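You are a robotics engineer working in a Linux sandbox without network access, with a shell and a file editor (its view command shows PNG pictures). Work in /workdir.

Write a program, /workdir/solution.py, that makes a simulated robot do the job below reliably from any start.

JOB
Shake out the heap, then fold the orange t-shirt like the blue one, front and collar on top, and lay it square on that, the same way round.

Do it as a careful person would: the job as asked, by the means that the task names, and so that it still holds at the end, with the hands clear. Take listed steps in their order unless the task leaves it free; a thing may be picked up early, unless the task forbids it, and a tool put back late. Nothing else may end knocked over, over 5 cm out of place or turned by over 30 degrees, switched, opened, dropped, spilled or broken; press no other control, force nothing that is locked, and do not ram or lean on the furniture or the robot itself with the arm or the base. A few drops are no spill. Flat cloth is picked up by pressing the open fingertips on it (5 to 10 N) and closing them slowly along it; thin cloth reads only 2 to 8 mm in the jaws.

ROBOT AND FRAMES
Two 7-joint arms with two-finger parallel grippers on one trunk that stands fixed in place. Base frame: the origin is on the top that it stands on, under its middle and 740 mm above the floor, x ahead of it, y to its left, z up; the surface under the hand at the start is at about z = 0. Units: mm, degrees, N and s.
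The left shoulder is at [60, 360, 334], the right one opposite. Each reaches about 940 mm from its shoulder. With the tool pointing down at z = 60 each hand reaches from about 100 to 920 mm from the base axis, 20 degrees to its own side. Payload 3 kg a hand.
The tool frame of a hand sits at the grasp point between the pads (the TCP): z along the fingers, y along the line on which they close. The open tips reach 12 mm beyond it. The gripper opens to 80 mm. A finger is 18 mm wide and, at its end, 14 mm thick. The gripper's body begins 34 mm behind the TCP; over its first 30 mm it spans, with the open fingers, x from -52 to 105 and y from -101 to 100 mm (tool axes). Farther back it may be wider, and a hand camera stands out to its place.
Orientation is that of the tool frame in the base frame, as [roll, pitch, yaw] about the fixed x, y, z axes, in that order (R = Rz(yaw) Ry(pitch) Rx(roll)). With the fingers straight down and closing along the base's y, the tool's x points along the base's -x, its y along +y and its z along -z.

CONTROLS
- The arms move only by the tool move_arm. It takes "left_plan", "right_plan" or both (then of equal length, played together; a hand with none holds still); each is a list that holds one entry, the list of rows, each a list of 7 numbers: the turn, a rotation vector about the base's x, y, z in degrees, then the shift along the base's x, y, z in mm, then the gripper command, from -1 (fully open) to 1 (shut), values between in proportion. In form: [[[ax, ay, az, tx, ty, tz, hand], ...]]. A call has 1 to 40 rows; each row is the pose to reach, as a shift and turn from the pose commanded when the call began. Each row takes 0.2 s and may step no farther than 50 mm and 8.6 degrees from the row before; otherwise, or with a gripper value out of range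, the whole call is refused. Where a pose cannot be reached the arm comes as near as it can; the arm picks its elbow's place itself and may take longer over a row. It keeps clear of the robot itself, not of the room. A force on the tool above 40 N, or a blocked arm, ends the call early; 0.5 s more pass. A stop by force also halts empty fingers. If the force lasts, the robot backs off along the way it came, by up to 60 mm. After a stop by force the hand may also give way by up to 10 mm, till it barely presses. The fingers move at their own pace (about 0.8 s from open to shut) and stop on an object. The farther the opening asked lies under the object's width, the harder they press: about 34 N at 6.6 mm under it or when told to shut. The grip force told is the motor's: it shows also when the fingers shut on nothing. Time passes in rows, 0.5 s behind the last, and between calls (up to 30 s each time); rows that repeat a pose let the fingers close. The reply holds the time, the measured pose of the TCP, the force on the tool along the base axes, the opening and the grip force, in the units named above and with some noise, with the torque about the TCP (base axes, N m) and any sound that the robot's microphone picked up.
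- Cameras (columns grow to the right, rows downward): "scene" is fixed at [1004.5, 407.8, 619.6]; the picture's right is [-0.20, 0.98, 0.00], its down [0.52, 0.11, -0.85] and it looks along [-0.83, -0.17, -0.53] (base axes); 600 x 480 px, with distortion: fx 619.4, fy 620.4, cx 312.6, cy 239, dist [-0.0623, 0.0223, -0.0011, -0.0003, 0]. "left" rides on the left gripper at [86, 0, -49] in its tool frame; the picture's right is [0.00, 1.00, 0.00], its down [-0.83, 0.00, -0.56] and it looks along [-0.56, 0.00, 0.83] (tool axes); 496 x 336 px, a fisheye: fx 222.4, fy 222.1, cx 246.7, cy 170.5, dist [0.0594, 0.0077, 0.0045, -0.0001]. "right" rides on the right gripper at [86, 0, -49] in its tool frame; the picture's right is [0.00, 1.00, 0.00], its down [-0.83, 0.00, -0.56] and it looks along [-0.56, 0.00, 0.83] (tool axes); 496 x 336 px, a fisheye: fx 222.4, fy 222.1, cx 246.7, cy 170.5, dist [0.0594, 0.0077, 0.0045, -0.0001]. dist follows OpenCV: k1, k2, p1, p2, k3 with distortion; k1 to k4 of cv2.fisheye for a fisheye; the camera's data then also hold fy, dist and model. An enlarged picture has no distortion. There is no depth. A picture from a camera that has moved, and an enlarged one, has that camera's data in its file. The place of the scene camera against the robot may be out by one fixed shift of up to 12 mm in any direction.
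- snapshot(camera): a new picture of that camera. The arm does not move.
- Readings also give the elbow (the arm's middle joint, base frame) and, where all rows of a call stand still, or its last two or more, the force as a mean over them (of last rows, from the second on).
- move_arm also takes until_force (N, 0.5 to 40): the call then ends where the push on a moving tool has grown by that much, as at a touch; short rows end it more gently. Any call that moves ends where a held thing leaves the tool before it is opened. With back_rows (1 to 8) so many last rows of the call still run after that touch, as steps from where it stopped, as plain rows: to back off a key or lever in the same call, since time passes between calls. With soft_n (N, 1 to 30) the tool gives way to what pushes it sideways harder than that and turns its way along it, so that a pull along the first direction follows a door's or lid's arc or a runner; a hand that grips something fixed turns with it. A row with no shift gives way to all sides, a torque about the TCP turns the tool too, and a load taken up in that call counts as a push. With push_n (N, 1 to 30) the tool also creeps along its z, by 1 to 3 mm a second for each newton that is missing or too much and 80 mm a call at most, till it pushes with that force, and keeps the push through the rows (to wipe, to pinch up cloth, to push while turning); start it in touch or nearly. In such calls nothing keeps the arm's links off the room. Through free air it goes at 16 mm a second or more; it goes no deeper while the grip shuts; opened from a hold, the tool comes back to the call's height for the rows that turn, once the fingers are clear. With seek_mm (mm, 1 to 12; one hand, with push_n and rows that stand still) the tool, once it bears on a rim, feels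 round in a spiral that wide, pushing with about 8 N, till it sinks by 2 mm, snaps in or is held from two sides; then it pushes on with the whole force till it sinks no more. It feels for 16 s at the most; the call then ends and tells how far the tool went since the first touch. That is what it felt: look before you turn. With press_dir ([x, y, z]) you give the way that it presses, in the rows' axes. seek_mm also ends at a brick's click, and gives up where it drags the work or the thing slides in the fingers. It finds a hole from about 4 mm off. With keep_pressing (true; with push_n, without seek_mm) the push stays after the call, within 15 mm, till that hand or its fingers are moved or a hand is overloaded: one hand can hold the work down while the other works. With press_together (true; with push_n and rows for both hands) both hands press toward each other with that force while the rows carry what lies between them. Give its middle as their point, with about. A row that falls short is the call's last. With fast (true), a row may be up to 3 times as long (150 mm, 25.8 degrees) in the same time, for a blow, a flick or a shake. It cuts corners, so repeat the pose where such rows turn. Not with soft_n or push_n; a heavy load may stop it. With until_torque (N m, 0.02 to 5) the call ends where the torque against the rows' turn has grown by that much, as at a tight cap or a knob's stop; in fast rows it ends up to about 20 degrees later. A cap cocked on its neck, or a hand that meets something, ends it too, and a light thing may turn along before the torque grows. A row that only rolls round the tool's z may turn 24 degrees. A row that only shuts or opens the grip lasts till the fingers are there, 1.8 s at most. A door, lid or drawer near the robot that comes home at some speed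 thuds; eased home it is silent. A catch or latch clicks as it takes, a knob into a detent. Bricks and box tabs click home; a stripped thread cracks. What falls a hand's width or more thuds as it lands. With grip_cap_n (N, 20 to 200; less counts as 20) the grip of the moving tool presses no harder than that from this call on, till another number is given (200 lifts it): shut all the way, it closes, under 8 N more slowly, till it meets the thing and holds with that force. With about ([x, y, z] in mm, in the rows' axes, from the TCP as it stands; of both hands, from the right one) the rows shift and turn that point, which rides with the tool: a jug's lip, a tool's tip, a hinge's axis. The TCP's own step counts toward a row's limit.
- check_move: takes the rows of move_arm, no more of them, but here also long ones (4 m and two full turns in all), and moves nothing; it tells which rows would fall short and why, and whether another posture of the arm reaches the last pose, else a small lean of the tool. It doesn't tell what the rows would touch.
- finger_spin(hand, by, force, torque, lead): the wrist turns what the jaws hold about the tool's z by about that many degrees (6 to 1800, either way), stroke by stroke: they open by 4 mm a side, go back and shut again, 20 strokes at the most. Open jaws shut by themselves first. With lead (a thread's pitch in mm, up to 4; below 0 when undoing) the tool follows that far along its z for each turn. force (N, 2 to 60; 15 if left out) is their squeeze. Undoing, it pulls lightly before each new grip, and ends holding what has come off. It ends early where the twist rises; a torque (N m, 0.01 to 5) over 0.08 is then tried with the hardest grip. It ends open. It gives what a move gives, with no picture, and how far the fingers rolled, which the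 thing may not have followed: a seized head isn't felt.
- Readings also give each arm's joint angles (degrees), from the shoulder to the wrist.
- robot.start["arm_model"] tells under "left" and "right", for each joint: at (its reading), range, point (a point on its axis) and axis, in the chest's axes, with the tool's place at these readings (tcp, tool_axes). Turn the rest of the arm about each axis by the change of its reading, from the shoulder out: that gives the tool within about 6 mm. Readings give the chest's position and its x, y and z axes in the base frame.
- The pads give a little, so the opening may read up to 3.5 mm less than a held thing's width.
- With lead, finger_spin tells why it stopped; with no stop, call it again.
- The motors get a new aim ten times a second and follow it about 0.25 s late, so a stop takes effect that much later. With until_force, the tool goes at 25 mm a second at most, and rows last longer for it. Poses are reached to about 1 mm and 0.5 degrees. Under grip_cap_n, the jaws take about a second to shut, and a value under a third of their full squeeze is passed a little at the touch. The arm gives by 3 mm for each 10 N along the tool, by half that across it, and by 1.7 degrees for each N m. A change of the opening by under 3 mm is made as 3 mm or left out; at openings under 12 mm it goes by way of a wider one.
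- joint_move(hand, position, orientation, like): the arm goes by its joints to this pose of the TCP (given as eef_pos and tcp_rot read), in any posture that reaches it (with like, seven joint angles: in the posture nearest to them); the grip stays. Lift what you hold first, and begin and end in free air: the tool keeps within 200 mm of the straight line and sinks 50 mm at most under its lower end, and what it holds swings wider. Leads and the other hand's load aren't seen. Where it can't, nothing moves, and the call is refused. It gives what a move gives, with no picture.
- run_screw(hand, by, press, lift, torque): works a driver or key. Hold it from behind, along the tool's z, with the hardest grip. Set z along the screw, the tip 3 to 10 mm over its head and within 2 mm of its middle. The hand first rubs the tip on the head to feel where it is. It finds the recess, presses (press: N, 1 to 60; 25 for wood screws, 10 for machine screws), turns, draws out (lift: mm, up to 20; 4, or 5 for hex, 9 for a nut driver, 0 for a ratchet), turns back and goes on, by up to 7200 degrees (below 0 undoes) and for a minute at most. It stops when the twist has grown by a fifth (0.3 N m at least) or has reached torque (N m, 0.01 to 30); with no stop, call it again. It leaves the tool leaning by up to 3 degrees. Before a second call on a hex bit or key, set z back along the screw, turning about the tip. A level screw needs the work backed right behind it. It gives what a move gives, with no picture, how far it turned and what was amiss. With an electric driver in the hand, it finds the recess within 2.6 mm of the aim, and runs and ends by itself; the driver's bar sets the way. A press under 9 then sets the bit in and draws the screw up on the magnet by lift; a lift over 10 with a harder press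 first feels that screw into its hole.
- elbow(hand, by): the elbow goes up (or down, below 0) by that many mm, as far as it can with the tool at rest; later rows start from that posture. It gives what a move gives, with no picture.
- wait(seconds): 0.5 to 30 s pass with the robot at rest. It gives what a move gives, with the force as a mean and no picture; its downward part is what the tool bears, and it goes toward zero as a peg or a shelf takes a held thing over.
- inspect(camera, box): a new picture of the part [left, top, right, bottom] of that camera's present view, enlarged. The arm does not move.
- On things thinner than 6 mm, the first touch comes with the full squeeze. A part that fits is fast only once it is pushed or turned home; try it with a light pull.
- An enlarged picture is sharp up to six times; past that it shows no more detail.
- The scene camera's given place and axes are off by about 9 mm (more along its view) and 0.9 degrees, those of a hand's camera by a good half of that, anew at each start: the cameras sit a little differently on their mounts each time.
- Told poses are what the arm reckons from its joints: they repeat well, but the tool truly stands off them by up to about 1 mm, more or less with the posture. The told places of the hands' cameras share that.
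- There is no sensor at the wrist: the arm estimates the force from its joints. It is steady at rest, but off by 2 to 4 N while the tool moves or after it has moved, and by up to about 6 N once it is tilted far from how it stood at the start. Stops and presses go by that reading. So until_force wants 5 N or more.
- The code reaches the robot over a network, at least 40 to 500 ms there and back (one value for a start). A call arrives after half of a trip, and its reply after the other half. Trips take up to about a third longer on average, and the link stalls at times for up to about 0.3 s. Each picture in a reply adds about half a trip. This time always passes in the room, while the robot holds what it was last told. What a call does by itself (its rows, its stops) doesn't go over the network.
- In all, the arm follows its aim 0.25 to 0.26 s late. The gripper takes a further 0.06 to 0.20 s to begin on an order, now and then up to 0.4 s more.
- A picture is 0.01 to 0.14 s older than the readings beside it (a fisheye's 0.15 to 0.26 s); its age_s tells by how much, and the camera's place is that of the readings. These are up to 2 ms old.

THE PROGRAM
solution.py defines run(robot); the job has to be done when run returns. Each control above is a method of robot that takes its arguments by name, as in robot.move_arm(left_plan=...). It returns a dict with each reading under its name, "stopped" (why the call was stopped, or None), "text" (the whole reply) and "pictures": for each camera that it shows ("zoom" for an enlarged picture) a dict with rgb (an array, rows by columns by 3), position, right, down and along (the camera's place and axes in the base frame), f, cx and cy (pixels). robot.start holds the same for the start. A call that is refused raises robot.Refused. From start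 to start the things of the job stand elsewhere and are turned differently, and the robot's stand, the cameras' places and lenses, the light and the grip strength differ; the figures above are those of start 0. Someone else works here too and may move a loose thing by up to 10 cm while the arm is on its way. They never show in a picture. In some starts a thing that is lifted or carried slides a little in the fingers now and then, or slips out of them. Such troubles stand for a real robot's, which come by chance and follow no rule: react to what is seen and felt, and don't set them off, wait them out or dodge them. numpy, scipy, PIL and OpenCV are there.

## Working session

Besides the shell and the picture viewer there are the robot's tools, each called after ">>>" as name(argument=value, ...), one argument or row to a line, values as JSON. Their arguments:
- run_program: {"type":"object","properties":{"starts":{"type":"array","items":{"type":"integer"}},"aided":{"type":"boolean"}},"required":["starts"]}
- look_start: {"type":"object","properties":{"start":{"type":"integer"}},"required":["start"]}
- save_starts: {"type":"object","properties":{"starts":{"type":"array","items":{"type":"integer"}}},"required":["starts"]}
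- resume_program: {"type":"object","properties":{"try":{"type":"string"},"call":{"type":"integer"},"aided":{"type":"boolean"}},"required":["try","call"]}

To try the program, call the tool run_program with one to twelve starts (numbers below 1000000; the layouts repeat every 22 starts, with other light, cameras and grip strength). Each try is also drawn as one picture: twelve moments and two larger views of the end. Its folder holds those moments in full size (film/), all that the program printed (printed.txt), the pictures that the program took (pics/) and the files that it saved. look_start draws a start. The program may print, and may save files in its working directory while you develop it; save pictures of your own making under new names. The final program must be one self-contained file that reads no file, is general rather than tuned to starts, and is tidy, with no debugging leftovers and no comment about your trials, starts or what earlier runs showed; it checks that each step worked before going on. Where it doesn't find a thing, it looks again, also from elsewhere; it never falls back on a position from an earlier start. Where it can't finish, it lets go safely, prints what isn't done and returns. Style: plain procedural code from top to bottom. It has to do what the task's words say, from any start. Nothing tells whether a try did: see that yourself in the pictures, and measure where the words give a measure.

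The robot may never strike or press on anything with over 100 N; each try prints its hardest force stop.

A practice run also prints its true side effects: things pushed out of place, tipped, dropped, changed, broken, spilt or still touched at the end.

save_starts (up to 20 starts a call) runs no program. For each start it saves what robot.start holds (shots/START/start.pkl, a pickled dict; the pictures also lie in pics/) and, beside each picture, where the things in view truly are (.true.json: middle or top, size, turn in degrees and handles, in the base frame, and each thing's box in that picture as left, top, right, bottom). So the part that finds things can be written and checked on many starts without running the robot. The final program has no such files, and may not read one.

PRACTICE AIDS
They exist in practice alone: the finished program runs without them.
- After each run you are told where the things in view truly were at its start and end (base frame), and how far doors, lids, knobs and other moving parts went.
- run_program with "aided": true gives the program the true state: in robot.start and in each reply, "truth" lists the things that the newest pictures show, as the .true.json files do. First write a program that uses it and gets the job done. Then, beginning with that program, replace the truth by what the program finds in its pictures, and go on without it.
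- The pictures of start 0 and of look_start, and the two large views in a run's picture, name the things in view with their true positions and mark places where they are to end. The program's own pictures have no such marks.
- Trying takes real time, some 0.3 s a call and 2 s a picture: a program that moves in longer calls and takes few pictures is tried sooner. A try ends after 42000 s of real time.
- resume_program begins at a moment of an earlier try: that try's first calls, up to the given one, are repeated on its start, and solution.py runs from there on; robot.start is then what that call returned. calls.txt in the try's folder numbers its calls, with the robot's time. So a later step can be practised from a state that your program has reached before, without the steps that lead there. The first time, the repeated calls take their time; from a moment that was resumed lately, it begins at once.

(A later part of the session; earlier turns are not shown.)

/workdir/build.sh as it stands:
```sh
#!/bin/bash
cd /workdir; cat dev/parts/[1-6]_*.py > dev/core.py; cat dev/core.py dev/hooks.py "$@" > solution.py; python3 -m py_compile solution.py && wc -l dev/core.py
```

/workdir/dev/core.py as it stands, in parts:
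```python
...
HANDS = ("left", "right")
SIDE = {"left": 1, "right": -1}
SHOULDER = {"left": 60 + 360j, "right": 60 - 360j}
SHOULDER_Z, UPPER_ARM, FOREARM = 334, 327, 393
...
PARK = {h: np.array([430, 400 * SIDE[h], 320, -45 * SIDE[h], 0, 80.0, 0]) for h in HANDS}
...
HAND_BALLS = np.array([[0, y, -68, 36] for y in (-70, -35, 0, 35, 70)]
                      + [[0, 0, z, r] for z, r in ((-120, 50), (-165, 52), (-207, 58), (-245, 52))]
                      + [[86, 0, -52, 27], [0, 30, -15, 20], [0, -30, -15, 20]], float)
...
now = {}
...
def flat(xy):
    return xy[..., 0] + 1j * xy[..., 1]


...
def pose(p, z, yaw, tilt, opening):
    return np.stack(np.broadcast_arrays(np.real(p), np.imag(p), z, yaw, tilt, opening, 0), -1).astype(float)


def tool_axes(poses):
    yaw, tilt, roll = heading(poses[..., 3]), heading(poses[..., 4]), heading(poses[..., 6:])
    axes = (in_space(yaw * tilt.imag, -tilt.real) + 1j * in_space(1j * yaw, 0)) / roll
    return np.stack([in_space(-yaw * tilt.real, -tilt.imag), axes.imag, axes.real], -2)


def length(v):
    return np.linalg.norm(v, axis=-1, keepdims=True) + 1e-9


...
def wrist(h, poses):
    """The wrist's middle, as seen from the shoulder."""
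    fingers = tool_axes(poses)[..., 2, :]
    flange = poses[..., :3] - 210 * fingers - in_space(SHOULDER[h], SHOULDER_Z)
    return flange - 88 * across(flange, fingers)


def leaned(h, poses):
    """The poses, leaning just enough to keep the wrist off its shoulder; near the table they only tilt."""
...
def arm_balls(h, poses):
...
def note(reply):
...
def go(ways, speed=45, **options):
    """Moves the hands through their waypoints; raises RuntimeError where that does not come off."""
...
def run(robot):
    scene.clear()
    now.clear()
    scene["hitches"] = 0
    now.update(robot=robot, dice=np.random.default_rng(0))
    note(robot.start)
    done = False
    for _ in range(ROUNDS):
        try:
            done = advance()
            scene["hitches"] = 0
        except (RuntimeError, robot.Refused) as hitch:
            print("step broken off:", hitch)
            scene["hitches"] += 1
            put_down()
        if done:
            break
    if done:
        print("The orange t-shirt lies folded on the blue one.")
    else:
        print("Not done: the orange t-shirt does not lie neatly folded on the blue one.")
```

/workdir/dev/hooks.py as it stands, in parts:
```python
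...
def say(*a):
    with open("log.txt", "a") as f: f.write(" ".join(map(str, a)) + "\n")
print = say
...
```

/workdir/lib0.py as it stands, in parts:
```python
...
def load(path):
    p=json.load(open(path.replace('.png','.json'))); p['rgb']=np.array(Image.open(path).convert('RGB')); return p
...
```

View /tmp/m.png

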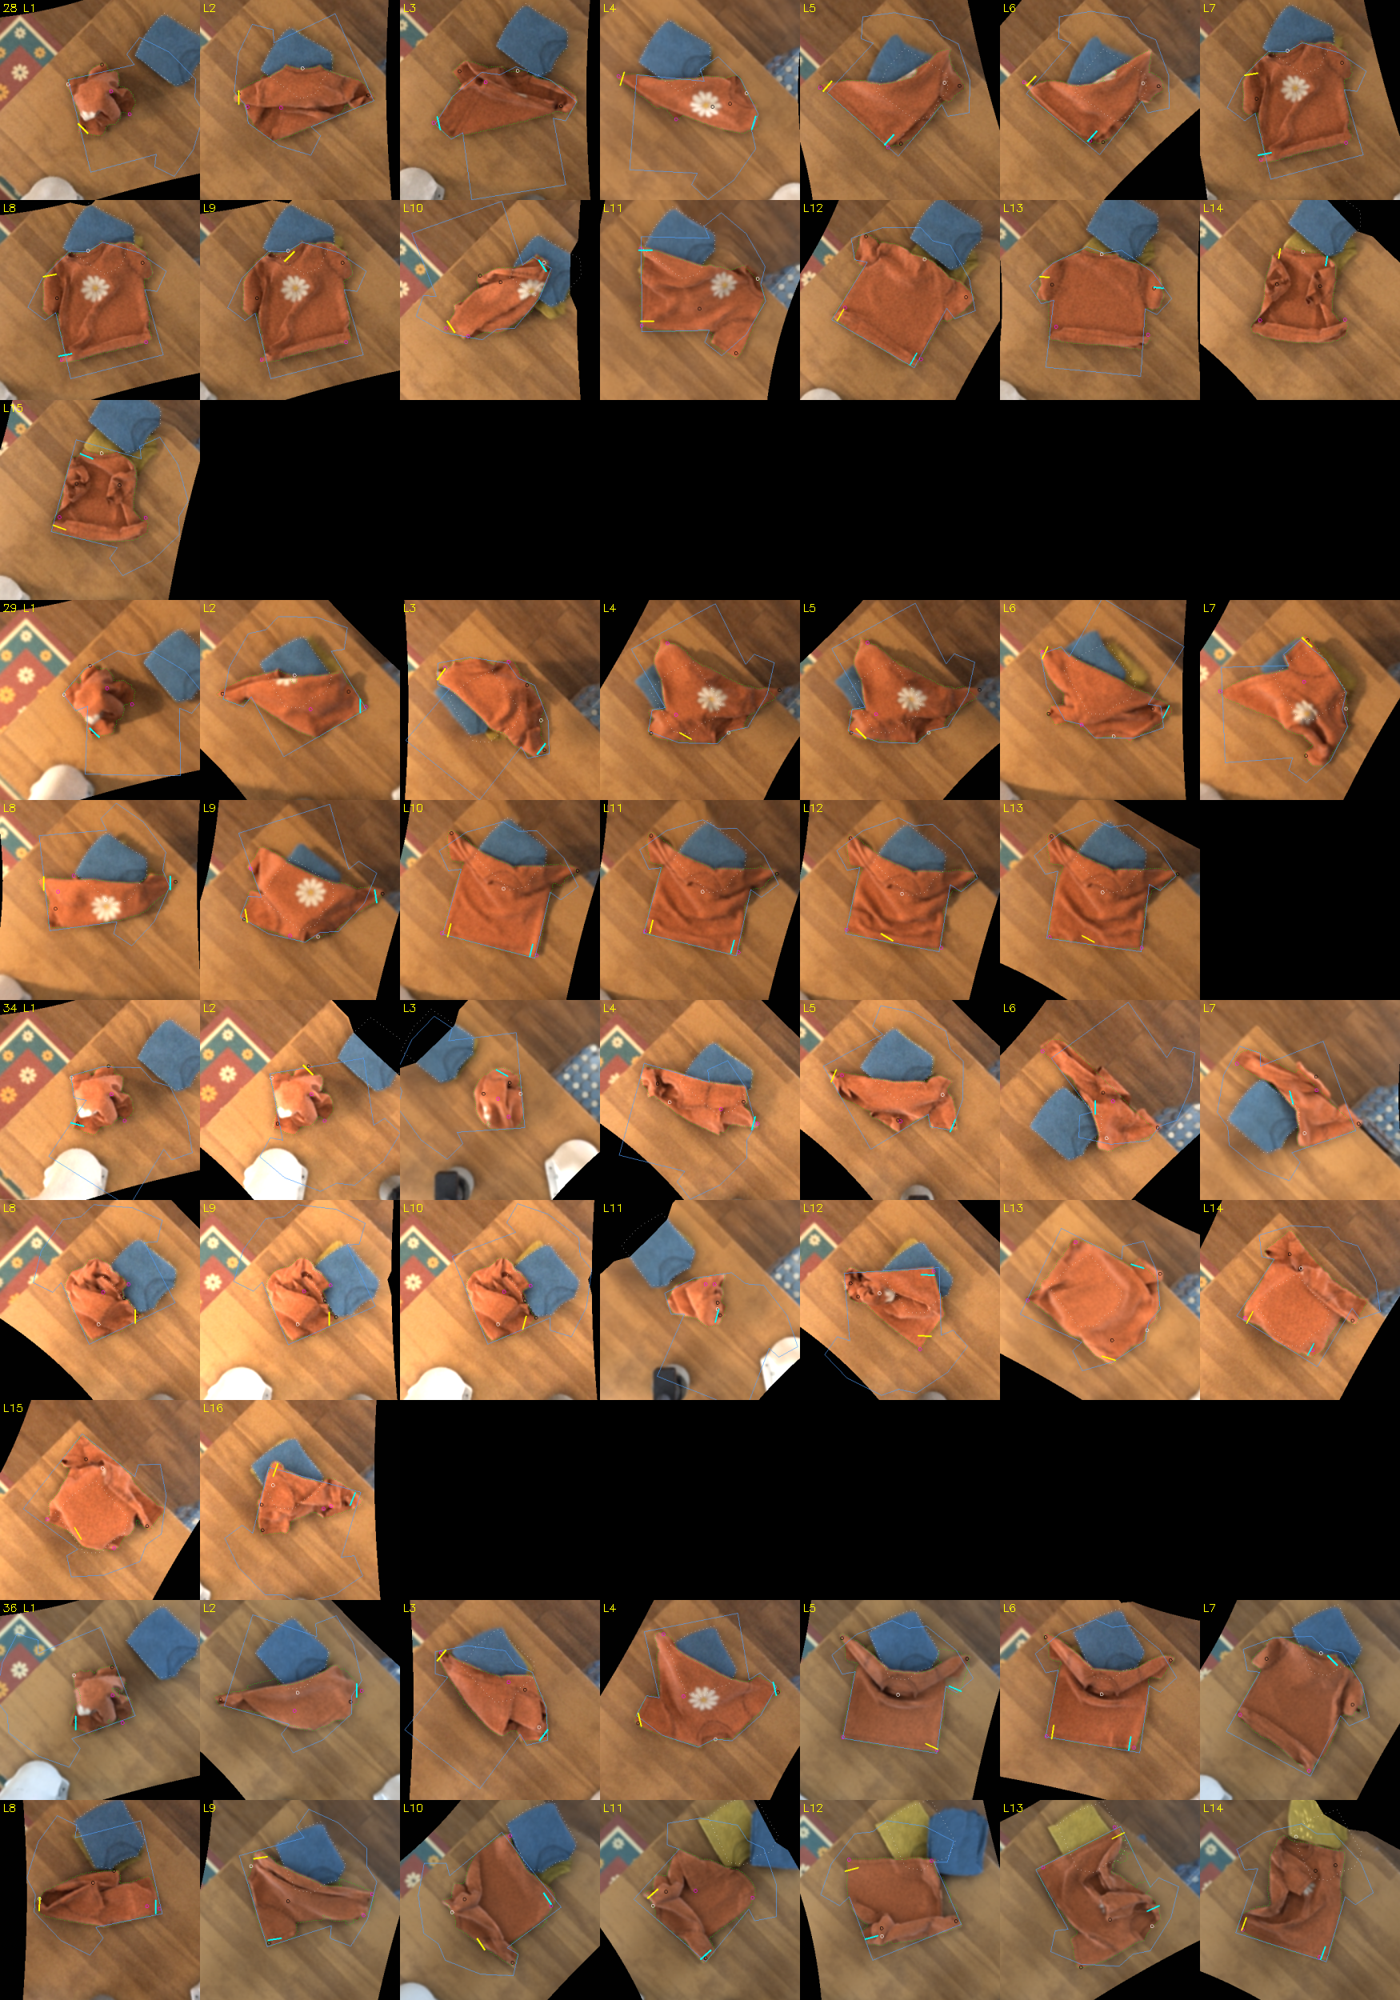

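```bash
cd /workdir; for s in 25 27 28 29 34 36 41; do echo == $s; grep -B2 -A1 'broken' runs/019_start$s/log.txt | grep -v '^   fit\|^--\|^L' | sed 's/\["[lr].*//; s/; the commanded.*//; s/(the readings.*//; s/step broken off: //' | cut -c1-330 | uniq | head -16; done; grep -h -o "row [0-9]*: the arm wo[^)]*" runs/019_*/log.txt | sed 's/row [0-9]*//' | sort | uniq -c; cat dev/c6.py | head -80
```

```text
== 25
stopped in row 8 (right hand): the force on the tool passed its limit at 52 N 
   put_down t=113 l[173, 89, 14, -71, 0] op 5.2 r[258, -151, 16, 109, -13] op 3.7 
stopped in row 8 (right hand): the force on the tool passed its limit at 49 N 
   put_down t=131 l[195, 91, 14, -68, 0] op 4.6 r[286, -142, 15, 112, 0] op 3.6 
the left hand holds no cloth
   put_down t=214 l[358, 168, 12, -97, 0] op 0.0 r[312, -222, 15, 83, -5] op 4.2 
   elbow off right 342 [310.0, -227.0, 60.0, 80.0, -12.0, 40.0, 0.0] [-43.7, -58.4, 104.5, 163.4, 79.8, 53.9, -95.5]
stopped in row 5 (right hand): the arm was blocked (upper arm on the robot's body)
   put_down t=232 l[378, 157, 42, -100, 0] op 40.0 r[308, -224, 16, 80, -5] op 40.0 
stopped in row 8 (left hand): the force on the tool passed its limit at 49 N 
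   put_down t=274 l[200, 104, 14, -90, -2] op 3.9 r[430, -398, 320, 45, 0] op 80.0 
   pinch t=292 l[180, 103, 14, -90, -5] op 3.2
a hand fell short
   put_down t=295 l[253, -101, 391, -90, -1] op 3.2 r[430, -399, 319, 45, 0] op 80.0 ['left hand out of reach, approached as far as the arm can: row 7 (row 7: the arm would meet the other arm; short by 12.0 mm and 0.0 degrees)', "left joints allow a turn about the tool's z of: [220.0, -30.0]", 'hardest press of base, trunk or ar
== 27
stopped in row 7 (left hand): the arm was blocked (forearm on the robot's body)
   put_down t=94 l[238, 42, 18, -26, 0] op 0.0 r[595, -129, 12, 154, 0] op 3.2 
the right hand holds no cloth
   put_down t=153 l[431, 400, 320, -45, 0] op 79.4 r[425, -60, 48, 135, 0] op 0.0 
stopped in row 8 (right hand): the force on the tool passed its limit at 50 N 
   put_down t=217 l[379, -71, 17, -53, 10] op 4.2 r[497, -228, 14, 127, 10] op 3.4 
stopped in row 8 (left hand): the force on the tool passed its limit at 45 N 
   put_down t=259 l[500, 160, 12, -113, 0] op 3.0 r[341, -220, 15, 67, 0] op 3.4 
stopped in row 8 (right hand): the force on the tool passed its limit at 60 N 
   put_down t=277 l[475, 172, 12, -113, 0] op 3.2 r[312, -210, 14, 67, 0] op 3.6 
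== 28
stopped in row 8 (left hand): the force on the tool passed its limit at 40 N 
   put_down t=112 l[524, 241, 11, -131, 0] op 4.4 r[362, 57, 18, 49, 0] op 3.1 
a hand fell short
   put_down t=149 l[437, 164, 130, -170, 0] op 40.1 r[349, 4, 184, 20, 0] op 39.8 ['right hand out of reach, approached as far as the arm can: row 6 (row 6: the arm would meet the other arm; short by 95.0 mm and 5.0 degrees)', "right joints allow a turn about the tool's z of: [0.0, -140.0]"]
a hand fell short
   put_down t=158 l[432, 170, 130, -169, 0] op 40.1 r[344, 8, 183, 20, 0] op 39.8 ['right hand out of reach, approached as far as the arm can: row 6 (row 6: the arm would meet the other arm; short by 90.0 mm and 4.0 degrees)', "right joints allow a turn about the tool's z of: [0.0, -140.0]"]
   widths [[97, 102, 100], [106, 109, 107]] (517,43)@-9
the right hand holds no cloth
   put_down t=301 l[492, 120, 16, -99, 10] op 2.0 r[468, -22, 50, 81, 10] op 0.0 
== 29
the left hand holds no cloth
   put_down t=112 l[305, 10, 51, -30, 0] op 0.0 r[430, -400, 320, 45, 0] op 79.9 
the left hand holds no cloth
   put_down t=265 l[309, 172, 20, -104, 0] op 0.0 r[247, -73, 15, 76, 0] op 3.2 
the left hand holds no cloth
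   put_down t=286 l[327, 165, 18, -103, 0] op 0.0 r[268, -78, 15, 77, 0] op 3.6 
the left hand holds no cloth
   put_down t=309 l[273, 43, 17, -30, 0] op 0.0 r[430, -400, 320, 45, 0] op 79.6 
== 34
a hand fell short
   put_down t=27 l[430, 401, 321, -45, 0] op 80.0 r[252, 325, 149, 159, 0] op 40.0 ['right hand out of reach, approached as far as the arm can: row 10 (row 10: the arm would meet the other arm; short by 59.0 mm and 6.0 degrees)', "right joints allow a turn about the tool's z of: [10.0, -150.0]"]
   pinch t=43 l[354, 250, 17, -45, 0] op 4.5
a hand fell short
   put_down t=46 l[257, -148, 515, -88, 0] op 3.8 r[430, -400, 320, 45, 0] op 80.0 ['left hand out of reach, approached as far as the arm can: row 10 (row 10: the arm would meet the other arm; short by 28.0 mm and 2.0 degrees)', "left joints allow a turn about the tool's z of: [30.0, -20.0]"]
   pinch t=133 r[444, -25, 57, 90, 0] op 6.7
stopped in row 3 (right hand): the held thing left the tool
   put_down t=134 l[431, 399, 320, -45, 0] op 80.0 r[408, -78, 252, 90, 0] op 0.0 
the left hand holds no cloth
   put_down t=173 l[265, 77, 43, -90, 0] op 0.0 r[430, -399, 320, 45, 0] op 80.0 
stopped in row 2 (left hand): the force on the tool passed its limit at 44 N 
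   put_down t=185 l[278, 94, 52, -90, 0] op 40.0 r[430, -399, 320, 45, 0] op 80.0 
   pinch t=200 l[247, 111, 16, -105, 0] op 3.8
a hand fell short
   put_down t=205 l[238, -114, 524, -90, 0] op 3.8 r[429, -399, 320, 45, 0] op 80.0 ['left hand out of reach, approached as far as the arm can: row 1 (row 1: the arm would meet the other arm; short by 34.0 mm and 0.0 degrees)', "left joints allow a turn about the tool's z of: [0.0, 0.0]"]
the left hand holds no cloth
== 36
the right hand holds no cloth
   put_down t=126 l[239, -85, 16, -22, 10] op 3.8 r[413, -156, 17, 158, 10] op 0.0 
   elbow off left 353 [249.0, 152.0, 129.0, -56.0, -12.0, 80.0, -2.0] [-21.1, -65.9, 85.0, 163.2, 68.5, 76.2, -55.9]
   elbow off left 384 [256.0, 158.0, 18.0, -56.0, -6.0, 40.0, 0.0] [-32.8, -65.4, 112.1, 161.2, 96.0, 62.0, -65.3]
stopped in row 8 (left hand): the arm was blocked (forearm on the robot's body)
   put_down t=242 l[256, 158, 18, -56, -6] op 2.1 r[393, -43, 16, 124, 0] op 4.0 
== 41
the left hand holds no cloth
   put_down t=25 l[246, 192, 19, -90, -17] op 0.0 r[430, -400, 320, 45, 0] op 80.0 
stopped in row 6 (right hand): the arm was blocked (forearm on the robot's body)
   put_down t=298 l[335, 148, 17, -113, 0] op 16.1 r[240, -67, 18, 67, 0] op 16.1 
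   pinch t=342 l[196, -19, 20, -22, 0] op 5.1 r[420, -111, 16, 158, 0] op 2.5
a hand fell short
   put_down t=344 l[204, -67, 273, -24, 0] op 5.0 r[430, -210, 334, 154, 0] op 2.5 ['left hand out of reach, approached as far as the arm can: row 5 (row 5: the arm would meet the other arm; short by 70.0 mm and 1.0 degrees)', "left joints allow a turn about the tool's z of: [250.0, -110.0]", "right joints allow a turn about the
      1 : the arm would meet the other arm; short by 12.0 mm and 0.0 degrees
      1 : the arm would meet the other arm; short by 28.0 mm and 2.0 degrees
      1 : the arm would meet the other arm; short by 34.0 mm and 0.0 degrees
      1 : the arm would meet the other arm; short by 35.0 mm and 6.0 degrees
      1 : the arm would meet the other arm; short by 37.0 mm and 4.0 degrees
      1 : the arm would meet the other arm; short by 59.0 mm and 6.0 degrees
      1 : the arm would meet the other arm; short by 70.0 mm and 1.0 degrees
      1 : the arm would meet the other arm; short by 90.0 mm and 4.0 degrees
      1 : the arm would meet the other arm; short by 95.0 mm and 5.0 degrees
      1 : the arm would meet the robot's body; short by 30.0 mm and 3.0 degrees
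      1 : the arm would meet the robot's body; short by 61.0 mm and 5.0 degrees
     14 : the arm would meet the robot's body; short by 73.0 mm and 5.0 degrees
PARK = {h: pose(440, 360 * SIDE[h], 300, -20 * SIDE[h], 0, 0, 80) for h in HANDS}
SEQ = [0]


def look(c, tag, h="right", z=400):
    o = HANDS[h == "left"]
    p = pose(0, 0, 0, 0, -25, 0, 80)
    p[:3] = np.array([c[0] - 20, c[1], z]) - turn_of(p).apply(CAM)
    if np.linalg.norm((S[o] - PARK[o])[:3]) > 20:
        go({o: [PARK[o]]}, 100)
    go({h: [p]}, 100)
    r = S["robot"].snapshot(camera=h)
    o = log(tag, r)
    rgb, ok, XY = top_view(r["pictures"][h], c, 225, 8, 1)
    rgb[::50, ::5] = 255
    rgb[25::50, ::5] = rgb[::5, 25::50] = 255
    rgb = top_view(r["pictures"][h], c, 225, 8, 1)[0]
    for k in range(25, 450, 50):
        rgb[k, 25::50] = 255
    SEQ[0] += 1
    if "start" in os.getcwd():
        cv2.imwrite(f"v_{SEQ[0]}{tag}.png", rgb[::-1, ::-1, ::-1])
    return o


def yaw_for(h, d):
    a = np.degrees(np.arctan2(d[1], d[0])) + 90
    return (a + 45 * SIDE[h] + 90) % 180 - 90 - 45 * SIDE[h]


def grab(h, edge, d, gap, out=2, top=0, force=7):
    """pinch across an edge; d points inward"""
    o = HANDS[h == "left"]
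    if np.linalg.norm((S[o] - PARK[o])[:3]) > 20:
        go({o: [PARK[o]]}, 100)
    edge, d = np.array(edge, float), unit(d)
    c = edge + d * (gap / 2 - out)
    go({h: [pose(*c, 130, yaw_for(h, d), 0, 0, gap), pose(z=60 + top)]}, 100)
    go({h: [pose(z=35 + top), pose(z=24 + top)]})
    go({h: [pose()] * 4 + [pose(*(c + d * (gap - g) / 2), gap=g) for g in (gap * .7, max(gap * .4, 12), 0)] + [pose()]}, push_n=force)
    log("pinched")
    return edge + d * (gap - out)


def swing(h, q, hgt, z1=26, n=6):
    p = S[h][:2].copy()
    z0 = S[h][2]
    go({h: [pose(*(p + (q - p) * (1 - np.cos(a)) / 2), z0 + (z1 - z0) * a / np.pi + hgt * np.sin(a)) for a in np.linspace(0, np.pi, n + 1)[1:]]})
    log("swung")


def let_go(h, d, gap=40, sweep=15):
    p = S[h][:2].copy()
    d = unit(d)
    go({h: [pose(*(p + d * gap / 4), gap=gap / 2), pose(*(p + d * gap / 2), gap=gap), pose(), pose(*(p + d * (gap / 2 + sweep)), S[h][2] + 15), pose(z=S[h][2] + 55), pose(z=140)]})


def grab2(E, d, gap, out=2, top=0, tilt=10, force=7):
    d = unit(d)
    C = {h: np.array(E[h], float) + d * (gap / 2 - out) for h in HANDS}
    e = unit(C["right"] - C["left"])
    Y = {h: heading(h, e * SIDE[h]) for h in HANDS}
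    go({h: [pose(*(C[h] - e * SIDE[h] * 90), 200, Y[h], tilt, 0, gap)] for h in HANDS}, 100)
    go({h: [pose(*C[h], 70 + top), pose(z=35 + top), pose(z=24 + top)] for h in HANDS})
    go({h: [pose()] * 4 + [pose(*(C[h] + d * (gap - g) / 2), gap=g) for g in (gap * .7, max(gap * .4, 12), 0)] + [pose()] for h in HANDS}, push_n=force, press_dir=[0, 0, -1])
    log("pinched")


def swing2(v, hgt, z1=26, n=8, spread=0):
    v = np.array(v, float)
    e = unit(S["left"][:2] - S["right"][:2])
    go({h: [pose(*(S[h][:2] + v * (1 - np.cos(a)) / 2 + e * SIDE[h] * spread / 2), S[h][2] + (z1 - S[h][2]) * a / np.pi + hgt * np.sin(a)) for a in np.linspace(0, np.pi, n + 1)[1:]] for h in HANDS})
    log("swung")


def let_go2(d, gap=40, sweep=15):
    d = unit(d)
    e = unit(S["left"][:2] - S["right"][:2])
    go({h: [pose(*(p + d * gap / 4), gap=gap / 2), pose(*(p + d * gap / 2), gap=gap), pose(), pose(*(p + d * (gap / 2 + sweep)), S[h][2] + 15), pose(z=S[h][2] + 55), pose(*(p + d * (gap / 2 + sweep) + e * SIDE[h] * 30), 140)] for h in HANDS for p in [S[h][:2].copy()]})
```

```bash
cd /workdir
python3 -c "
import pickle; a=pickle.load(open('shots/0/start.pkl','rb'))['arm_model']; print(a['left']['range'],a['right']['range'])"
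cat > dev/f1.py <<'P'
def like(h, p):
    w = wrist(h, p); r = length(w)[0]; az = np.angle(flat(p) - SHOULDER[h], deg=True)
    up = np.degrees(np.arcsin(w[2] / r) + np.arccos((UPPER_ARM**2 + r**2 - FOREARM**2) / (2 * UPPER_ARM * r)))
    bend = 206.7 - np.degrees(np.arccos((UPPER_ARM**2 + FOREARM**2 - r**2) / (2 * UPPER_ARM * FOREARM)))
    return [-SIDE[h] * az, 75.4 - up, 0, bend, 0, 104.6 + up - bend, -SIDE[h] * (az - p[3])]
def st(tag, h):
    r = now["reply"]; e = np.linalg.norm(arm_balls(h, now[h])[0][len(HAND_BALLS)] - r[h + "_elbow"])
    say(f"{tag} t={r['time']:.1f} {h[0]} {now[h][:5].round(1).tolist()} F={r[h+'_wrist_force']} op={r[h+'_opening']} e={e:.0f}", r["stopped"] or "")
def jm(h, p):
    p = leaned(h, p); t = now["reply"]["time"]; L = like(h, p)
    try:
        note(now["robot"].joint_move(hand=h, position=p[:3].tolist(), orientation=Rotation.from_matrix(tool_axes(p).T).as_euler("xyz", degrees=True).tolist(), like=[float(v) for v in L]))
        st(f"jm {now['reply']['time']-t:.1f}s like {np.round(L).astype(int).tolist()} got {np.round(now['reply'][h+'_joint angles']).astype(int).tolist()}", h)
    except now["robot"].Refused as e: say("REFUSED", h, p.round().tolist(), e); return False
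    return True
def run(robot):
    now.update(robot=robot); note(robot.start)
    try:
        for h in HANDS: jm(h, PARK[h])
        say(now["reply"]["text"])
        for h, p, yaw in (("left", 240 + 10j, -30), ("left", 300 - 100j, -100), ("right", 230 - 110j, 75), ("right", 320 - 220j, 90), ("right", 200 + 0j, 10)):
            if not jm(h, pose(p, 130, yaw, 0, 40)): continue
            go({h: pose(p, 60, yaw, 0, 40)}, 100)
            go({h: pose(p, np.array([35, 24]), yaw, 0, 40)}); st(" down", h)
            for k in range(3):
                go({h: pose(flat(now[h]), *now[h][2:5], np.array([40] * 4))}, push_n=7, press_dir=[0, 0, -1]); st(" push", h)
            try: go({h: pose(flat(now[h]), *now[h][2:5], np.array([40, 28, 16, 0, 0]))}, push_n=7, press_dir=[0, 0, -1])
            except RuntimeError: pass
            st(" shut", h)
            go({h: pose(p, 130, yaw, 0, 40)}, 100)
            jm(h, PARK[h])
    except Exception: say(traceback.format_exc()[-900:])
P
./build.sh dev/f1.py
```

```text
[[-164.0, 164.0], [-99.0, 99.0], [-164.0, 164.0], [6.0, 174.0], [-164.0, 164.0], [-33.0, 179.0], [-209.0, 119.0]] [[-164.0, 164.0], [-99.0, 99.0], [-164.0, 164.0], [6.0, 174.0], [-164.0, 164.0], [-33.0, 179.0], [-209.0, 119.0]]
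1122 dev/core.py
```

>>> run_program(
  starts=[22,29,27],
  aided=true,
)

```text
start 22: the program ran to its end; ended at 87 s after 47 calls; force stops 0; side effects: none; picture: runs/020_start22/film.png
truly, at the start (base frame, mm): orange t-shirt middle [400.0, 246.0, 33.0], its own corners (two of the hem, then the upper outer ends) [[334.0, 166.0, 3.0], [413.0, 207.0, 1.0], [496.0, 218.0, 4.0], [322.0, 308.0, 1.0]], the middle of its top edge [459.0, 328.0, 11.0], 23% lying open; folded blue t-shirt middle [537.0, -4.0, 30.0], turned 136.0 degrees; folded yellow t-shirt middle [536.0, -12.0, 10.0], turned 133.0 degrees
truly, at the end (base frame, mm): orange t-shirt middle [400.0, 246.0, 33.0], its own corners (two of the hem, then the upper outer ends) [[334.0, 166.0, 3.0], [413.0, 207.0, 1.0], [496.0, 218.0, 4.0], [322.0, 308.0, 1.0]], the middle of its top edge [459.0, 328.0, 11.0], 23% lying open

start 29: the program ran to its end; ended at 49 s after 25 calls; force stops 2, the hardest at 40 N; side effects: none; picture: runs/020_start29/film.png
truly, at the start (base frame, mm): orange t-shirt middle [332.0, 256.0, 33.0], its own corners (two of the hem, then the upper outer ends) [[314.0, 153.0, 3.0], [362.0, 228.0, 1.0], [429.0, 279.0, 4.0], [232.0, 271.0, 1.0]], the middle of its top edge [342.0, 357.0, 11.0], 23% lying open; folded blue t-shirt middle [431.0, -3.0, 30.0], turned 133.0 degrees; folded yellow t-shirt middle [431.0, -10.0, 10.0], turned 131.0 degrees
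truly, at the end (base frame, mm): orange t-shirt middle [332.0, 256.0, 33.0], its own corners (two of the hem, then the upper outer ends) [[314.0, 153.0, 3.0], [362.0, 228.0, 1.0], [429.0, 279.0, 4.0], [232.0, 271.0, 1.0]], the middle of its top edge [342.0, 357.0, 11.0], 23% lying open; folded yellow t-shirt middle [431.0, -10.0, 10.0], turned 131.0 degrees; folded blue t-shirt middle [431.0, -3.0, 30.0], turned 133.0 degrees

start 27: the program ran to its end; ended at 82 s after 47 calls; force stops 2, the hardest at 69 N; side effects: none; picture: runs/020_start27/film.png
truly, at the start (base frame, mm): orange t-shirt middle [339.0, 199.0, 33.0], its own corners (two of the hem, then the upper outer ends) [[306.0, 101.0, 3.0], [365.0, 168.0, 1.0], [438.0, 208.0, 4.0], [243.0, 228.0, 1.0]], the middle of its top edge [363.0, 297.0, 11.0], 23% lying open; folded blue t-shirt middle [514.0, -11.0, 30.0], turned 128.0 degrees; folded yellow t-shirt middle [514.0, -18.0, 10.0], turned 126.0 degrees
truly, at the end (base frame, mm): orange t-shirt middle [339.0, 199.0, 33.0], its own corners (two of the hem, then the upper outer ends) [[306.0, 101.0, 3.0], [365.0, 168.0, 1.0], [438.0, 208.0, 4.0], [243.0, 228.0, 1.0]], the middle of its top edge [363.0, 297.0, 11.0], 23% lying open
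```

```bash
cd /workdir; cat runs/020_start22/log.txt | cut -c1-220; for s in 29 27; do echo; grep -v '^[a-z_ ]*:\|^jm' runs/020_start$s/log.txt | cut -c1-150; done
```

```text
jm 1.7s like [-6, -31, 0, 150, 0, 60, -51] got [-4, -30, -2, 151, -1, 60, -50] t=1.7 l [430.0, 399.3, 320.1, -45.4, -0.2] F=[1.3, -0.1, 1.1] op=80.2 e=4 
jm 3.1s like [-6, -31, 0, 150, 0, 60, -51] got [-5, -30, -1, 151, 0, 60, -51] t=4.8 r [430.1, -400.4, 319.5, 45.0, 0.1] F=[0.9, 2.6, -2.1] op=80.2 e=3 
time: 4.8
left_eef_pos: [430.3, 399.4, 320.1]
left_tcp_rot: [180.0, -0.2, 134.8]
left_wrist_force: [1.0, -0.2, 1.1]
left_torque: [0.02, 0.11, 0.02]
left_opening: 80.2
left_finger_force: 0.1
left_joint angles: [-4.4, -30.5, -1.5, 150.5, -1.1, 60.0, -50.3]
left_elbow: [-28.9, 354.9, 647.9]
right_eef_pos: [430.1, -400.4, 319.5]
right_tcp_rot: [179.9, 0.1, -135.0]
right_wrist_force: [0.9, 2.6, -2.1]
right_torque: [-0.16, -0.08, 0.09]
right_opening: 80.2
right_finger_force: 0.1
right_joint angles: [-5.4, -30.4, -0.8, 150.6, -0.3, 59.8, -51.0]
right_elbow: [-28.8, -353.2, 648.0]
chest position: [-0.2, -0.0, 334.1]
chest axes: [[1.0, -0.0001, 0.0], [0.0001, 1.0, 0.0], [0.0, 0.0, 1.0]]
jm 2.9s like [63, -2, 0, 158, 0, 25, 33] got [58, -2, 5, 157, 1, 24, 32] t=7.7 l [239.5, 9.6, 129.6, -30.3, -0.2] F=[1.9, 1.0, 1.6] op=80.2 e=4 
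 down t=10.5 l [240.6, 10.1, 23.2, -29.7, 0.1] F=[-0.3, -0.8, 1.4] op=39.9 e=4 
 push t=12.0 l [240.8, 9.9, 19.0, -29.7, 0.1] F=[0.2, -1.0, 2.5] op=39.9 e=4 
 push t=13.6 l [240.5, 9.9, 14.8, -29.7, 0.1] F=[0.1, -0.3, 2.1] op=39.9 e=5 
 push t=15.1 l [240.4, 10.1, 12.4, -29.7, 0.1] F=[-0.9, 1.1, 6.7] op=39.9 e=5 
 shut t=17.3 l [240.5, 10.9, 12.5, -30.0, -0.0] F=[-1.0, 1.2, 7.4] op=0.0 e=6 
jm 2.9s like [-6, -31, 0, 150, 0, 60, -51] got [-6, -30, -1, 151, 0, 60, -51] t=21.5 l [430.0, 399.8, 320.3, -44.9, 0.1] F=[0.9, -1.4, 0.3] op=39.9 e=2 
jm 2.8s like [62, 14, 0, 134, 0, 32, -38] got [60, 14, 3, 134, -1, 32, -37] t=24.3 l [299.7, -100.7, 129.9, -99.8, -0.0] F=[0.8, -0.1, 1.8] op=39.9 e=5 
 down t=26.6 l [299.5, -100.2, 23.4, -100.2, -0.1] F=[0.2, -1.2, 1.8] op=39.9 e=5 
 push t=28.1 l [299.6, -99.6, 18.2, -100.2, -0.1] F=[-0.5, -0.4, 2.4] op=39.9 e=6 
 push t=29.7 l [299.8, -100.1, 14.1, -100.2, 0.2] F=[-0.6, -0.7, 1.9] op=39.9 e=7 
 push t=31.3 l [299.7, -100.1, 12.6, -100.1, 0.2] F=[-2.0, 1.2, 6.3] op=39.9 e=6 
 shut t=33.6 l [300.5, -99.9, 12.5, -99.9, 0.1] F=[-0.4, -1.1, 6.5] op=0.0 e=5 
jm 3.0s like [-6, -31, 0, 150, 0, 60, -51] got [-5, -31, -1, 151, 0, 60, -51] t=37.9 l [429.5, 400.2, 319.8, -45.1, 0.2] F=[1.7, -2.6, -0.6] op=39.9 e=3 
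jm 2.6s like [56, -15, 0, 170, 0, 25, -19] got [55, -14, 1, 170, 0, 30, -19] t=40.5 r [229.9, -109.5, 129.9, 75.0, -5.8] F=[3.2, 2.5, -1.5] op=80.2 e=4 
 down t=43.1 r [230.1, -110.0, 23.8, 75.3, 0.1] F=[1.2, 2.8, -1.8] op=39.9 e=7 
 push t=44.7 r [229.9, -110.3, 14.6, 75.3, 0.1] F=[2.8, 2.8, 1.0] op=39.9 e=6 
 push t=46.2 r [229.7, -110.3, 12.4, 75.3, 0.1] F=[0.1, 2.1, 7.3] op=39.9 e=5 
 push t=47.8 r [229.7, -110.3, 12.4, 75.3, 0.1] F=[-0.1, 2.0, 7.5] op=39.9 e=5 
 shut t=50.1 r [229.9, -110.5, 12.4, 75.2, 0.0] F=[0.9, 1.7, 7.0] op=0.0 e=5 
jm 2.5s like [-6, -31, 0, 150, 0, 60, -51] got [-5, -31, -1, 151, 0, 60, -51] t=53.8 r [429.7, -399.8, 320.4, 45.0, 0.1] F=[0.6, 2.4, -1.3] op=39.9 e=3 
jm 1.9s like [28, -16, 0, 171, 0, 25, -62] got [29, -15, -1, 171, 0, 30, -61] t=55.7 r [319.9, -219.2, 130.2, 90.0, -2.9] F=[3.8, 2.5, -0.6] op=39.9 e=4 
 down t=58.2 r [320.6, -219.7, 23.8, 90.4, -0.1] F=[0.8, 1.6, -1.9] op=39.9 e=24 
 push t=59.8 r [320.6, -219.6, 14.9, 90.3, -0.1] F=[1.4, 1.8, 0.0] op=39.9 e=19 
 push t=61.4 r [320.3, -219.3, 12.6, 90.4, -0.0] F=[1.3, 2.4, 8.2] op=39.9 e=16 
 push t=62.9 r [320.4, -219.3, 12.6, 90.4, -0.0] F=[0.2, 1.1, 6.7] op=39.9 e=16 
 shut t=65.1 r [319.8, -220.0, 12.6, 90.3, -0.0] F=[-1.3, 0.6, 6.8] op=0.0 e=16 
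jm 2.1s like [-6, -31, 0, 150, 0, 60, -51] got [-6, -30, -1, 150, 0, 60, -51] t=69.2 r [429.9, -400.5, 320.0, 44.9, -0.1] F=[0.4, 3.3, -2.1] op=39.9 e=3 
jm 3.5s like [69, -3, 0, 159, 0, 25, 59] got [63, -3, 6, 159, 1, 24, 58] t=72.7 r [199.6, -0.3, 129.8, 10.3, 0.1] F=[2.9, 1.3, -2.6] op=39.9 e=4 
 down t=74.8 r [200.4, 0.1, 22.8, 9.8, 0.3] F=[2.4, 2.6, 0.0] op=39.9 e=4 
 push t=76.4 r [200.5, 0.5, 13.8, 9.7, 0.3] F=[1.3, 2.4, -0.4] op=39.9 e=3 
 push t=77.9 r [200.5, 0.6, 12.7, 9.7, 0.3] F=[3.2, -0.2, 7.6] op=40.3 e=4 
 push t=79.5 r [200.5, 0.7, 12.7, 9.7, 0.4] F=[-0.3, 0.6, 9.4] op=40.3 e=4 
 shut t=81.8 r [199.7, 2.0, 12.5, 9.8, 0.4] F=[-0.4, 3.8, 5.6] op=0.0 e=4 
jm 3.5s like [-6, -31, 0, 150, 0, 60, -51] got [-5, -31, -1, 151, 0, 60, -51] t=86.5 r [429.8, -400.4, 320.2, 44.8, 0.2] F=[2.5, 1.9, -3.0] op=39.9 e=3 

 down t=10.9 l [240.3, 10.1, 23.0, -30.0, 0.2] F=[0.5, -0.6, 2.1] op=40.0 e=4 
 push t=12.7 l [240.2, 10.1, 19.3, -30.0, 0.3] F=[0.2, -0.1, 1.7] op=40.0 e=6 
 push t=14.5 l [239.8, 9.6, 14.7, -30.0, 0.2] F=[-1.1, -0.4, 2.1] op=40.0 e=3 
 push t=16.4 l [240.0, 9.6, 12.5, -30.1, 0.2] F=[-0.1, 0.7, 3.4] op=40.0 e=5 
 shut t=17.8 l [240.3, 9.3, 12.6, -30.1, 0.1] F=[0.1, -0.4, 1.5] op=28.1 e=4 stopped in row 2 (left hand): the force on the tool passed its limit at 4
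 down t=27.9 l [299.8, -100.0, 23.5, -100.0, 0.1] F=[-0.6, -0.5, 2.6] op=40.0 e=6 
 push t=29.7 l [299.9, -99.5, 19.2, -100.0, -0.1] F=[1.7, 0.3, 2.9] op=40.0 e=5 
 push t=31.5 l [299.9, -100.1, 14.4, -100.0, -0.1] F=[-0.1, -0.9, 1.3] op=40.0 e=5 
 push t=33.2 l [299.9, -100.2, 12.4, -99.9, 0.1] F=[-0.6, 1.3, 5.2] op=39.6 e=6 
 shut t=35.4 l [299.6, -100.4, 12.4, -99.9, 0.1] F=[-2.1, 0.9, 7.1] op=0.0 e=7 
 down t=45.9 r [230.2, -109.4, 24.0, 74.7, -0.0] F=[-0.6, 0.1, -0.5] op=40.0 e=8 
 push t=47.6 r [230.1, -109.7, 13.9, 74.7, -0.0] F=[-0.2, 0.2, -0.1] op=40.0 e=6 
Traceback (most recent call last):
  File "solution.py", line 1235, in run
    go({h: pose(flat(now[h]), *now[h][2:5], np.array([40] * 4))}, push_n=7, press_dir=[0, 0, -1]); st(" push", h)
    ~~^^^^^^^^^^^^^^^^^^^^^^^^^^^^^^^^^^^^^^^^^^^^^^^^^^^^^^^^^^^^^^^^^^^^^^^^^^^^^^^^^^^^^^^^^^^
  File "solution.py", line 215, in go
    raise RuntimeError(now["reply"]["stopped"])
RuntimeError: stopped in row 3 (right hand): the force on the tool passed its limit at 40 N (the readings are from after the stop); the commanded pose


 down t=10.0 l [239.9, 10.0, 23.8, -29.8, -0.1] F=[-0.5, 0.2, 0.9] op=40.1 e=4 
 push t=11.5 l [240.3, 9.8, 16.2, -29.8, -0.1] F=[-0.7, 0.3, 0.5] op=40.1 e=4 
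 push t=13.0 l [240.0, 9.9, 12.5, -29.8, 0.0] F=[-1.0, 2.4, 6.8] op=40.1 e=4 
 push t=14.5 l [240.0, 9.9, 12.5, -29.8, 0.0] F=[-1.2, 2.3, 6.8] op=40.1 e=4 
 shut t=16.8 l [240.1, 9.1, 12.2, -29.8, 0.0] F=[-0.9, 1.8, 6.9] op=0.0 e=4 
 down t=26.9 l [300.3, -99.4, 23.1, -100.4, 0.4] F=[-0.2, 0.1, -0.7] op=40.1 e=9 
 push t=28.4 l [300.1, -99.2, 12.4, -100.4, 0.4] F=[-1.7, 0.9, 2.6] op=39.9 e=8 
 push t=29.9 l [300.1, -99.2, 12.3, -100.3, 0.3] F=[-1.7, 2.1, 5.3] op=39.7 e=8 
 push t=31.4 l [300.1, -99.2, 12.3, -100.3, 0.3] F=[-1.7, 2.0, 5.2] op=39.7 e=8 
 shut t=33.3 l [299.2, -99.3, 12.4, -100.4, -0.0] F=[-3.9, 2.4, 6.9] op=0.0 e=8 
 down t=42.3 r [229.9, -109.9, 23.4, 74.9, -0.0] F=[-2.4, 0.8, 0.3] op=40.1 e=7 
 push t=43.8 r [229.7, -109.7, 15.3, 74.9, -0.0] F=[-0.7, 1.4, -0.1] op=40.1 e=7 
 push t=45.3 r [230.0, -109.9, 12.2, 74.9, 0.0] F=[-1.9, 0.5, 6.4] op=39.7 e=5 
 push t=46.8 r [230.0, -109.9, 12.2, 74.9, 0.0] F=[-1.8, 0.7, 6.1] op=39.7 e=5 
 shut t=48.0 r [230.1, -109.7, 12.3, 74.9, -0.1] F=[-0.7, 1.5, -0.1] op=31.7 e=5 stopped in row 2 (right hand): the force on the tool passed its limit
 down t=55.8 r [319.7, -220.8, 24.6, 89.8, -0.3] F=[-1.4, 1.2, 0.9] op=39.7 e=24 
 push t=57.3 r [320.1, -220.1, 18.6, 89.8, -0.3] F=[-0.1, 0.7, 0.8] op=39.7 e=20 
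 push t=58.8 r [320.0, -220.2, 13.6, 89.8, -0.3] F=[-0.2, 1.2, 0.3] op=39.7 e=16 
 push t=60.3 r [320.2, -220.4, 12.1, 89.7, -0.0] F=[-0.9, 0.2, 6.8] op=39.7 e=17 
 shut t=61.5 r [319.0, -220.4, 12.4, 89.7, -0.0] F=[0.4, 1.4, 0.8] op=27.7 e=16 stopped in row 2 (right hand): the force on the tool passed its limit 
 down t=70.9 r [199.9, 0.0, 23.7, 10.0, -0.0] F=[-0.5, 0.8, 0.8] op=39.7 e=5 
 push t=72.3 r [199.8, 0.0, 17.0, 10.0, -0.0] F=[0.1, 0.0, 1.4] op=39.7 e=5 
 push t=73.9 r [200.1, -0.1, 12.6, 10.0, -0.1] F=[-1.1, 0.9, 1.6] op=39.7 e=4 
 push t=75.4 r [200.1, -0.0, 12.4, 10.0, 0.0] F=[-1.7, -0.8, 6.3] op=39.5 e=5 
 shut t=77.5 r [200.0, -0.5, 12.4, 10.0, 0.0] F=[-2.1, -0.7, 6.9] op=0.0 e=4 
```

```bash
cd /workdir
python3 - <<'P'
s=open('/workdir/dev/f1.py').read()
s=s[:s.index('def run')]
open('/workdir/dev/flib.py','w').write(s)
open('/workdir/dev/f2.py','w').write(s+'''
import re
def run(robot):
    now.update(robot=robot); note(robot.start)
    try:
        for h in HANDS: jm(h, PARK[h])
        h = "right"; res = {}
        for rep, (p, yaw) in enumerate(((230 - 110j, 75), (300 - 180j, 90), (240 - 40j, 50))):
            jm(h, pose(p, 130, yaw, 0, 40))
            for mode in ("push", "pos"):
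                for name, gaps in (("fast", [28, 16, 0, 0]), ("slow", [36, 32, 28, 24, 20, 16, 12, 8, 4, 0, 0]), ("cap", [0] * 7)):
                    out = ""
                    try:
                        go({h: pose(p, np.array([30, 20, 15]), yaw, 0, 40)})
                        out = "touch "
                        if mode == "push": go({h: pose(flat(now[h]), *now[h][2:5], np.array([40] * 8))}, push_n=7, press_dir=[0, 0, -1])
                        else: go({h: pose(p, np.array([13.5, 12, 10.5, 10.5, 10.5]), yaw, 0, 40)})
                        out = f"F{now['reply'][h+'_wrist_force'][2]} z{now[h][2]} "
                        kw = dict(push_n=7, press_dir=[0, 0, -1]) if mode == "push" else {}
                        go({h: pose(flat(now[h]), *now[h][2:5], np.array(gaps))}, grip_cap_n=60 if name == "cap" else 200, **kw)
                        out += f"ok F{now['reply'][h+'_wrist_force'][2]}"
                    except RuntimeError as e:
                        out += "STOP " + " ".join(re.findall(r"row \\d+|\\d+ N", str(e)))
                        if "T" not in res: res["T"] = 1; open("text.txt", "w").write(now["reply"]["text"])
                    res.setdefault(mode + name, []).append(out)
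                    go({h: pose(p, 30, yaw, 0, now[h][5])}, grip_cap_n=200)
            go({h: pose(p, 130, yaw, 0, 40)}, 100)
        for k, v in res.items(): say("R", k, v)
    except Exception: say(traceback.format_exc()[-900:])
''')
P
./build.sh dev/f2.py
```

```text
1122 dev/core.py
```

>>> run_program(
  starts=[27,29,28,22],
  aided=true,
)

```text
start 27: the program ran to its end; ended at 125 s after 78 calls; force stops 14, the hardest at 79 N; side effects: none; picture: runs/021_start27/film.png
truly, at the start (base frame, mm): orange t-shirt middle [339.0, 199.0, 33.0], its own corners (two of the hem, then the upper outer ends) [[306.0, 101.0, 3.0], [365.0, 168.0, 1.0], [438.0, 208.0, 4.0], [243.0, 228.0, 1.0]], the middle of its top edge [363.0, 297.0, 11.0], 23% lying open; folded blue t-shirt middle [514.0, -11.0, 30.0], turned 128.0 degrees; folded yellow t-shirt middle [514.0, -18.0, 10.0], turned 126.0 degrees
truly, at the end (base frame, mm): orange t-shirt middle [339.0, 199.0, 33.0], its own corners (two of the hem, then the upper outer ends) [[306.0, 101.0, 3.0], [365.0, 168.0, 1.0], [438.0, 208.0, 4.0], [243.0, 228.0, 1.0]], the middle of its top edge [363.0, 297.0, 11.0], 23% lying open; folded blue t-shirt middle [514.0, -11.0, 30.0], turned 128.0 degrees; folded yellow t-shirt middle [514.0, -18.0, 10.0], turned 126.0 degrees; sewing board middle [369.0, -185.0, -157.0], turned -135.0 degrees; brick play board middle [369.0, -185.0, -271.0], turned -135.0 degrees

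start 29: the program ran to its end; ended at 143 s after 77 calls; force stops 16, the hardest at 81 N; side effects: none; picture: runs/021_start29/film.png
truly, at the start (base frame, mm): orange t-shirt middle [332.0, 256.0, 33.0], its own corners (two of the hem, then the upper outer ends) [[314.0, 153.0, 3.0], [362.0, 228.0, 1.0], [429.0, 279.0, 4.0], [232.0, 271.0, 1.0]], the middle of its top edge [342.0, 357.0, 11.0], 23% lying open; folded blue t-shirt middle [431.0, -3.0, 30.0], turned 133.0 degrees; folded yellow t-shirt middle [431.0, -10.0, 10.0], turned 131.0 degrees
truly, at the end (base frame, mm): orange t-shirt middle [332.0, 256.0, 33.0], its own corners (two of the hem, then the upper outer ends) [[314.0, 153.0, 3.0], [362.0, 228.0, 1.0], [429.0, 279.0, 4.0], [232.0, 271.0, 1.0]], the middle of its top edge [342.0, 357.0, 11.0], 23% lying open; folded blue t-shirt middle [431.0, -3.0, 30.0], turned 133.0 degrees; folded yellow t-shirt middle [431.0, -10.0, 10.0], turned 131.0 degrees

start 28: the program ran to its end; ended at 118 s after 76 calls; force stops 14, the hardest at 78 N; side effects: none; picture: runs/021_start28/film.png
truly, at the start (base frame, mm): orange t-shirt middle [367.0, 222.0, 33.0], its own corners (two of the hem, then the upper outer ends) [[318.0, 130.0, 3.0], [387.0, 186.0, 1.0], [467.0, 213.0, 4.0], [278.0, 268.0, 1.0]], the middle of its top edge [409.0, 314.0, 11.0], 23% lying open; folded blue t-shirt middle [513.0, -7.0, 30.0], turned 146.0 degrees; folded yellow t-shirt middle [517.0, -17.0, 10.0], turned 144.0 degrees
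truly, at the end (base frame, mm): orange t-shirt middle [367.0, 222.0, 33.0], its own corners (two of the hem, then the upper outer ends) [[318.0, 130.0, 3.0], [387.0, 186.0, 1.0], [467.0, 213.0, 4.0], [278.0, 268.0, 1.0]], the middle of its top edge [409.0, 314.0, 11.0], 23% lying open; folded blue t-shirt middle [513.0, -7.0, 30.0], turned 146.0 degrees; folded yellow t-shirt middle [517.0, -17.0, 10.0], turned 144.0 degrees

start 22: the program ran to its end; ended at 124 s after 76 calls; force stops 16, the hardest at 84 N; side effects: none; picture: runs/021_start22/film.png
truly, at the start (base frame, mm): orange t-shirt middle [400.0, 246.0, 33.0], its own corners (two of the hem, then the upper outer ends) [[334.0, 166.0, 3.0], [413.0, 207.0, 1.0], [496.0, 218.0, 4.0], [322.0, 308.0, 1.0]], the middle of its top edge [459.0, 328.0, 11.0], 23% lying open; folded blue t-shirt middle [537.0, -4.0, 30.0], turned 136.0 degrees; folded yellow t-shirt middle [536.0, -12.0, 10.0], turned 133.0 degrees
truly, at the end (base frame, mm): orange t-shirt middle [400.0, 246.0, 33.0], its own corners (two of the hem, then the upper outer ends) [[334.0, 166.0, 3.0], [413.0, 207.0, 1.0], [496.0, 218.0, 4.0], [322.0, 308.0, 1.0]], the middle of its top edge [459.0, 328.0, 11.0], 23% lying open; folded blue t-shirt middle [537.0, -4.0, 30.0], turned 136.0 degrees; folded yellow t-shirt middle [536.0, -12.0, 10.0], turned 133.0 degrees
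```

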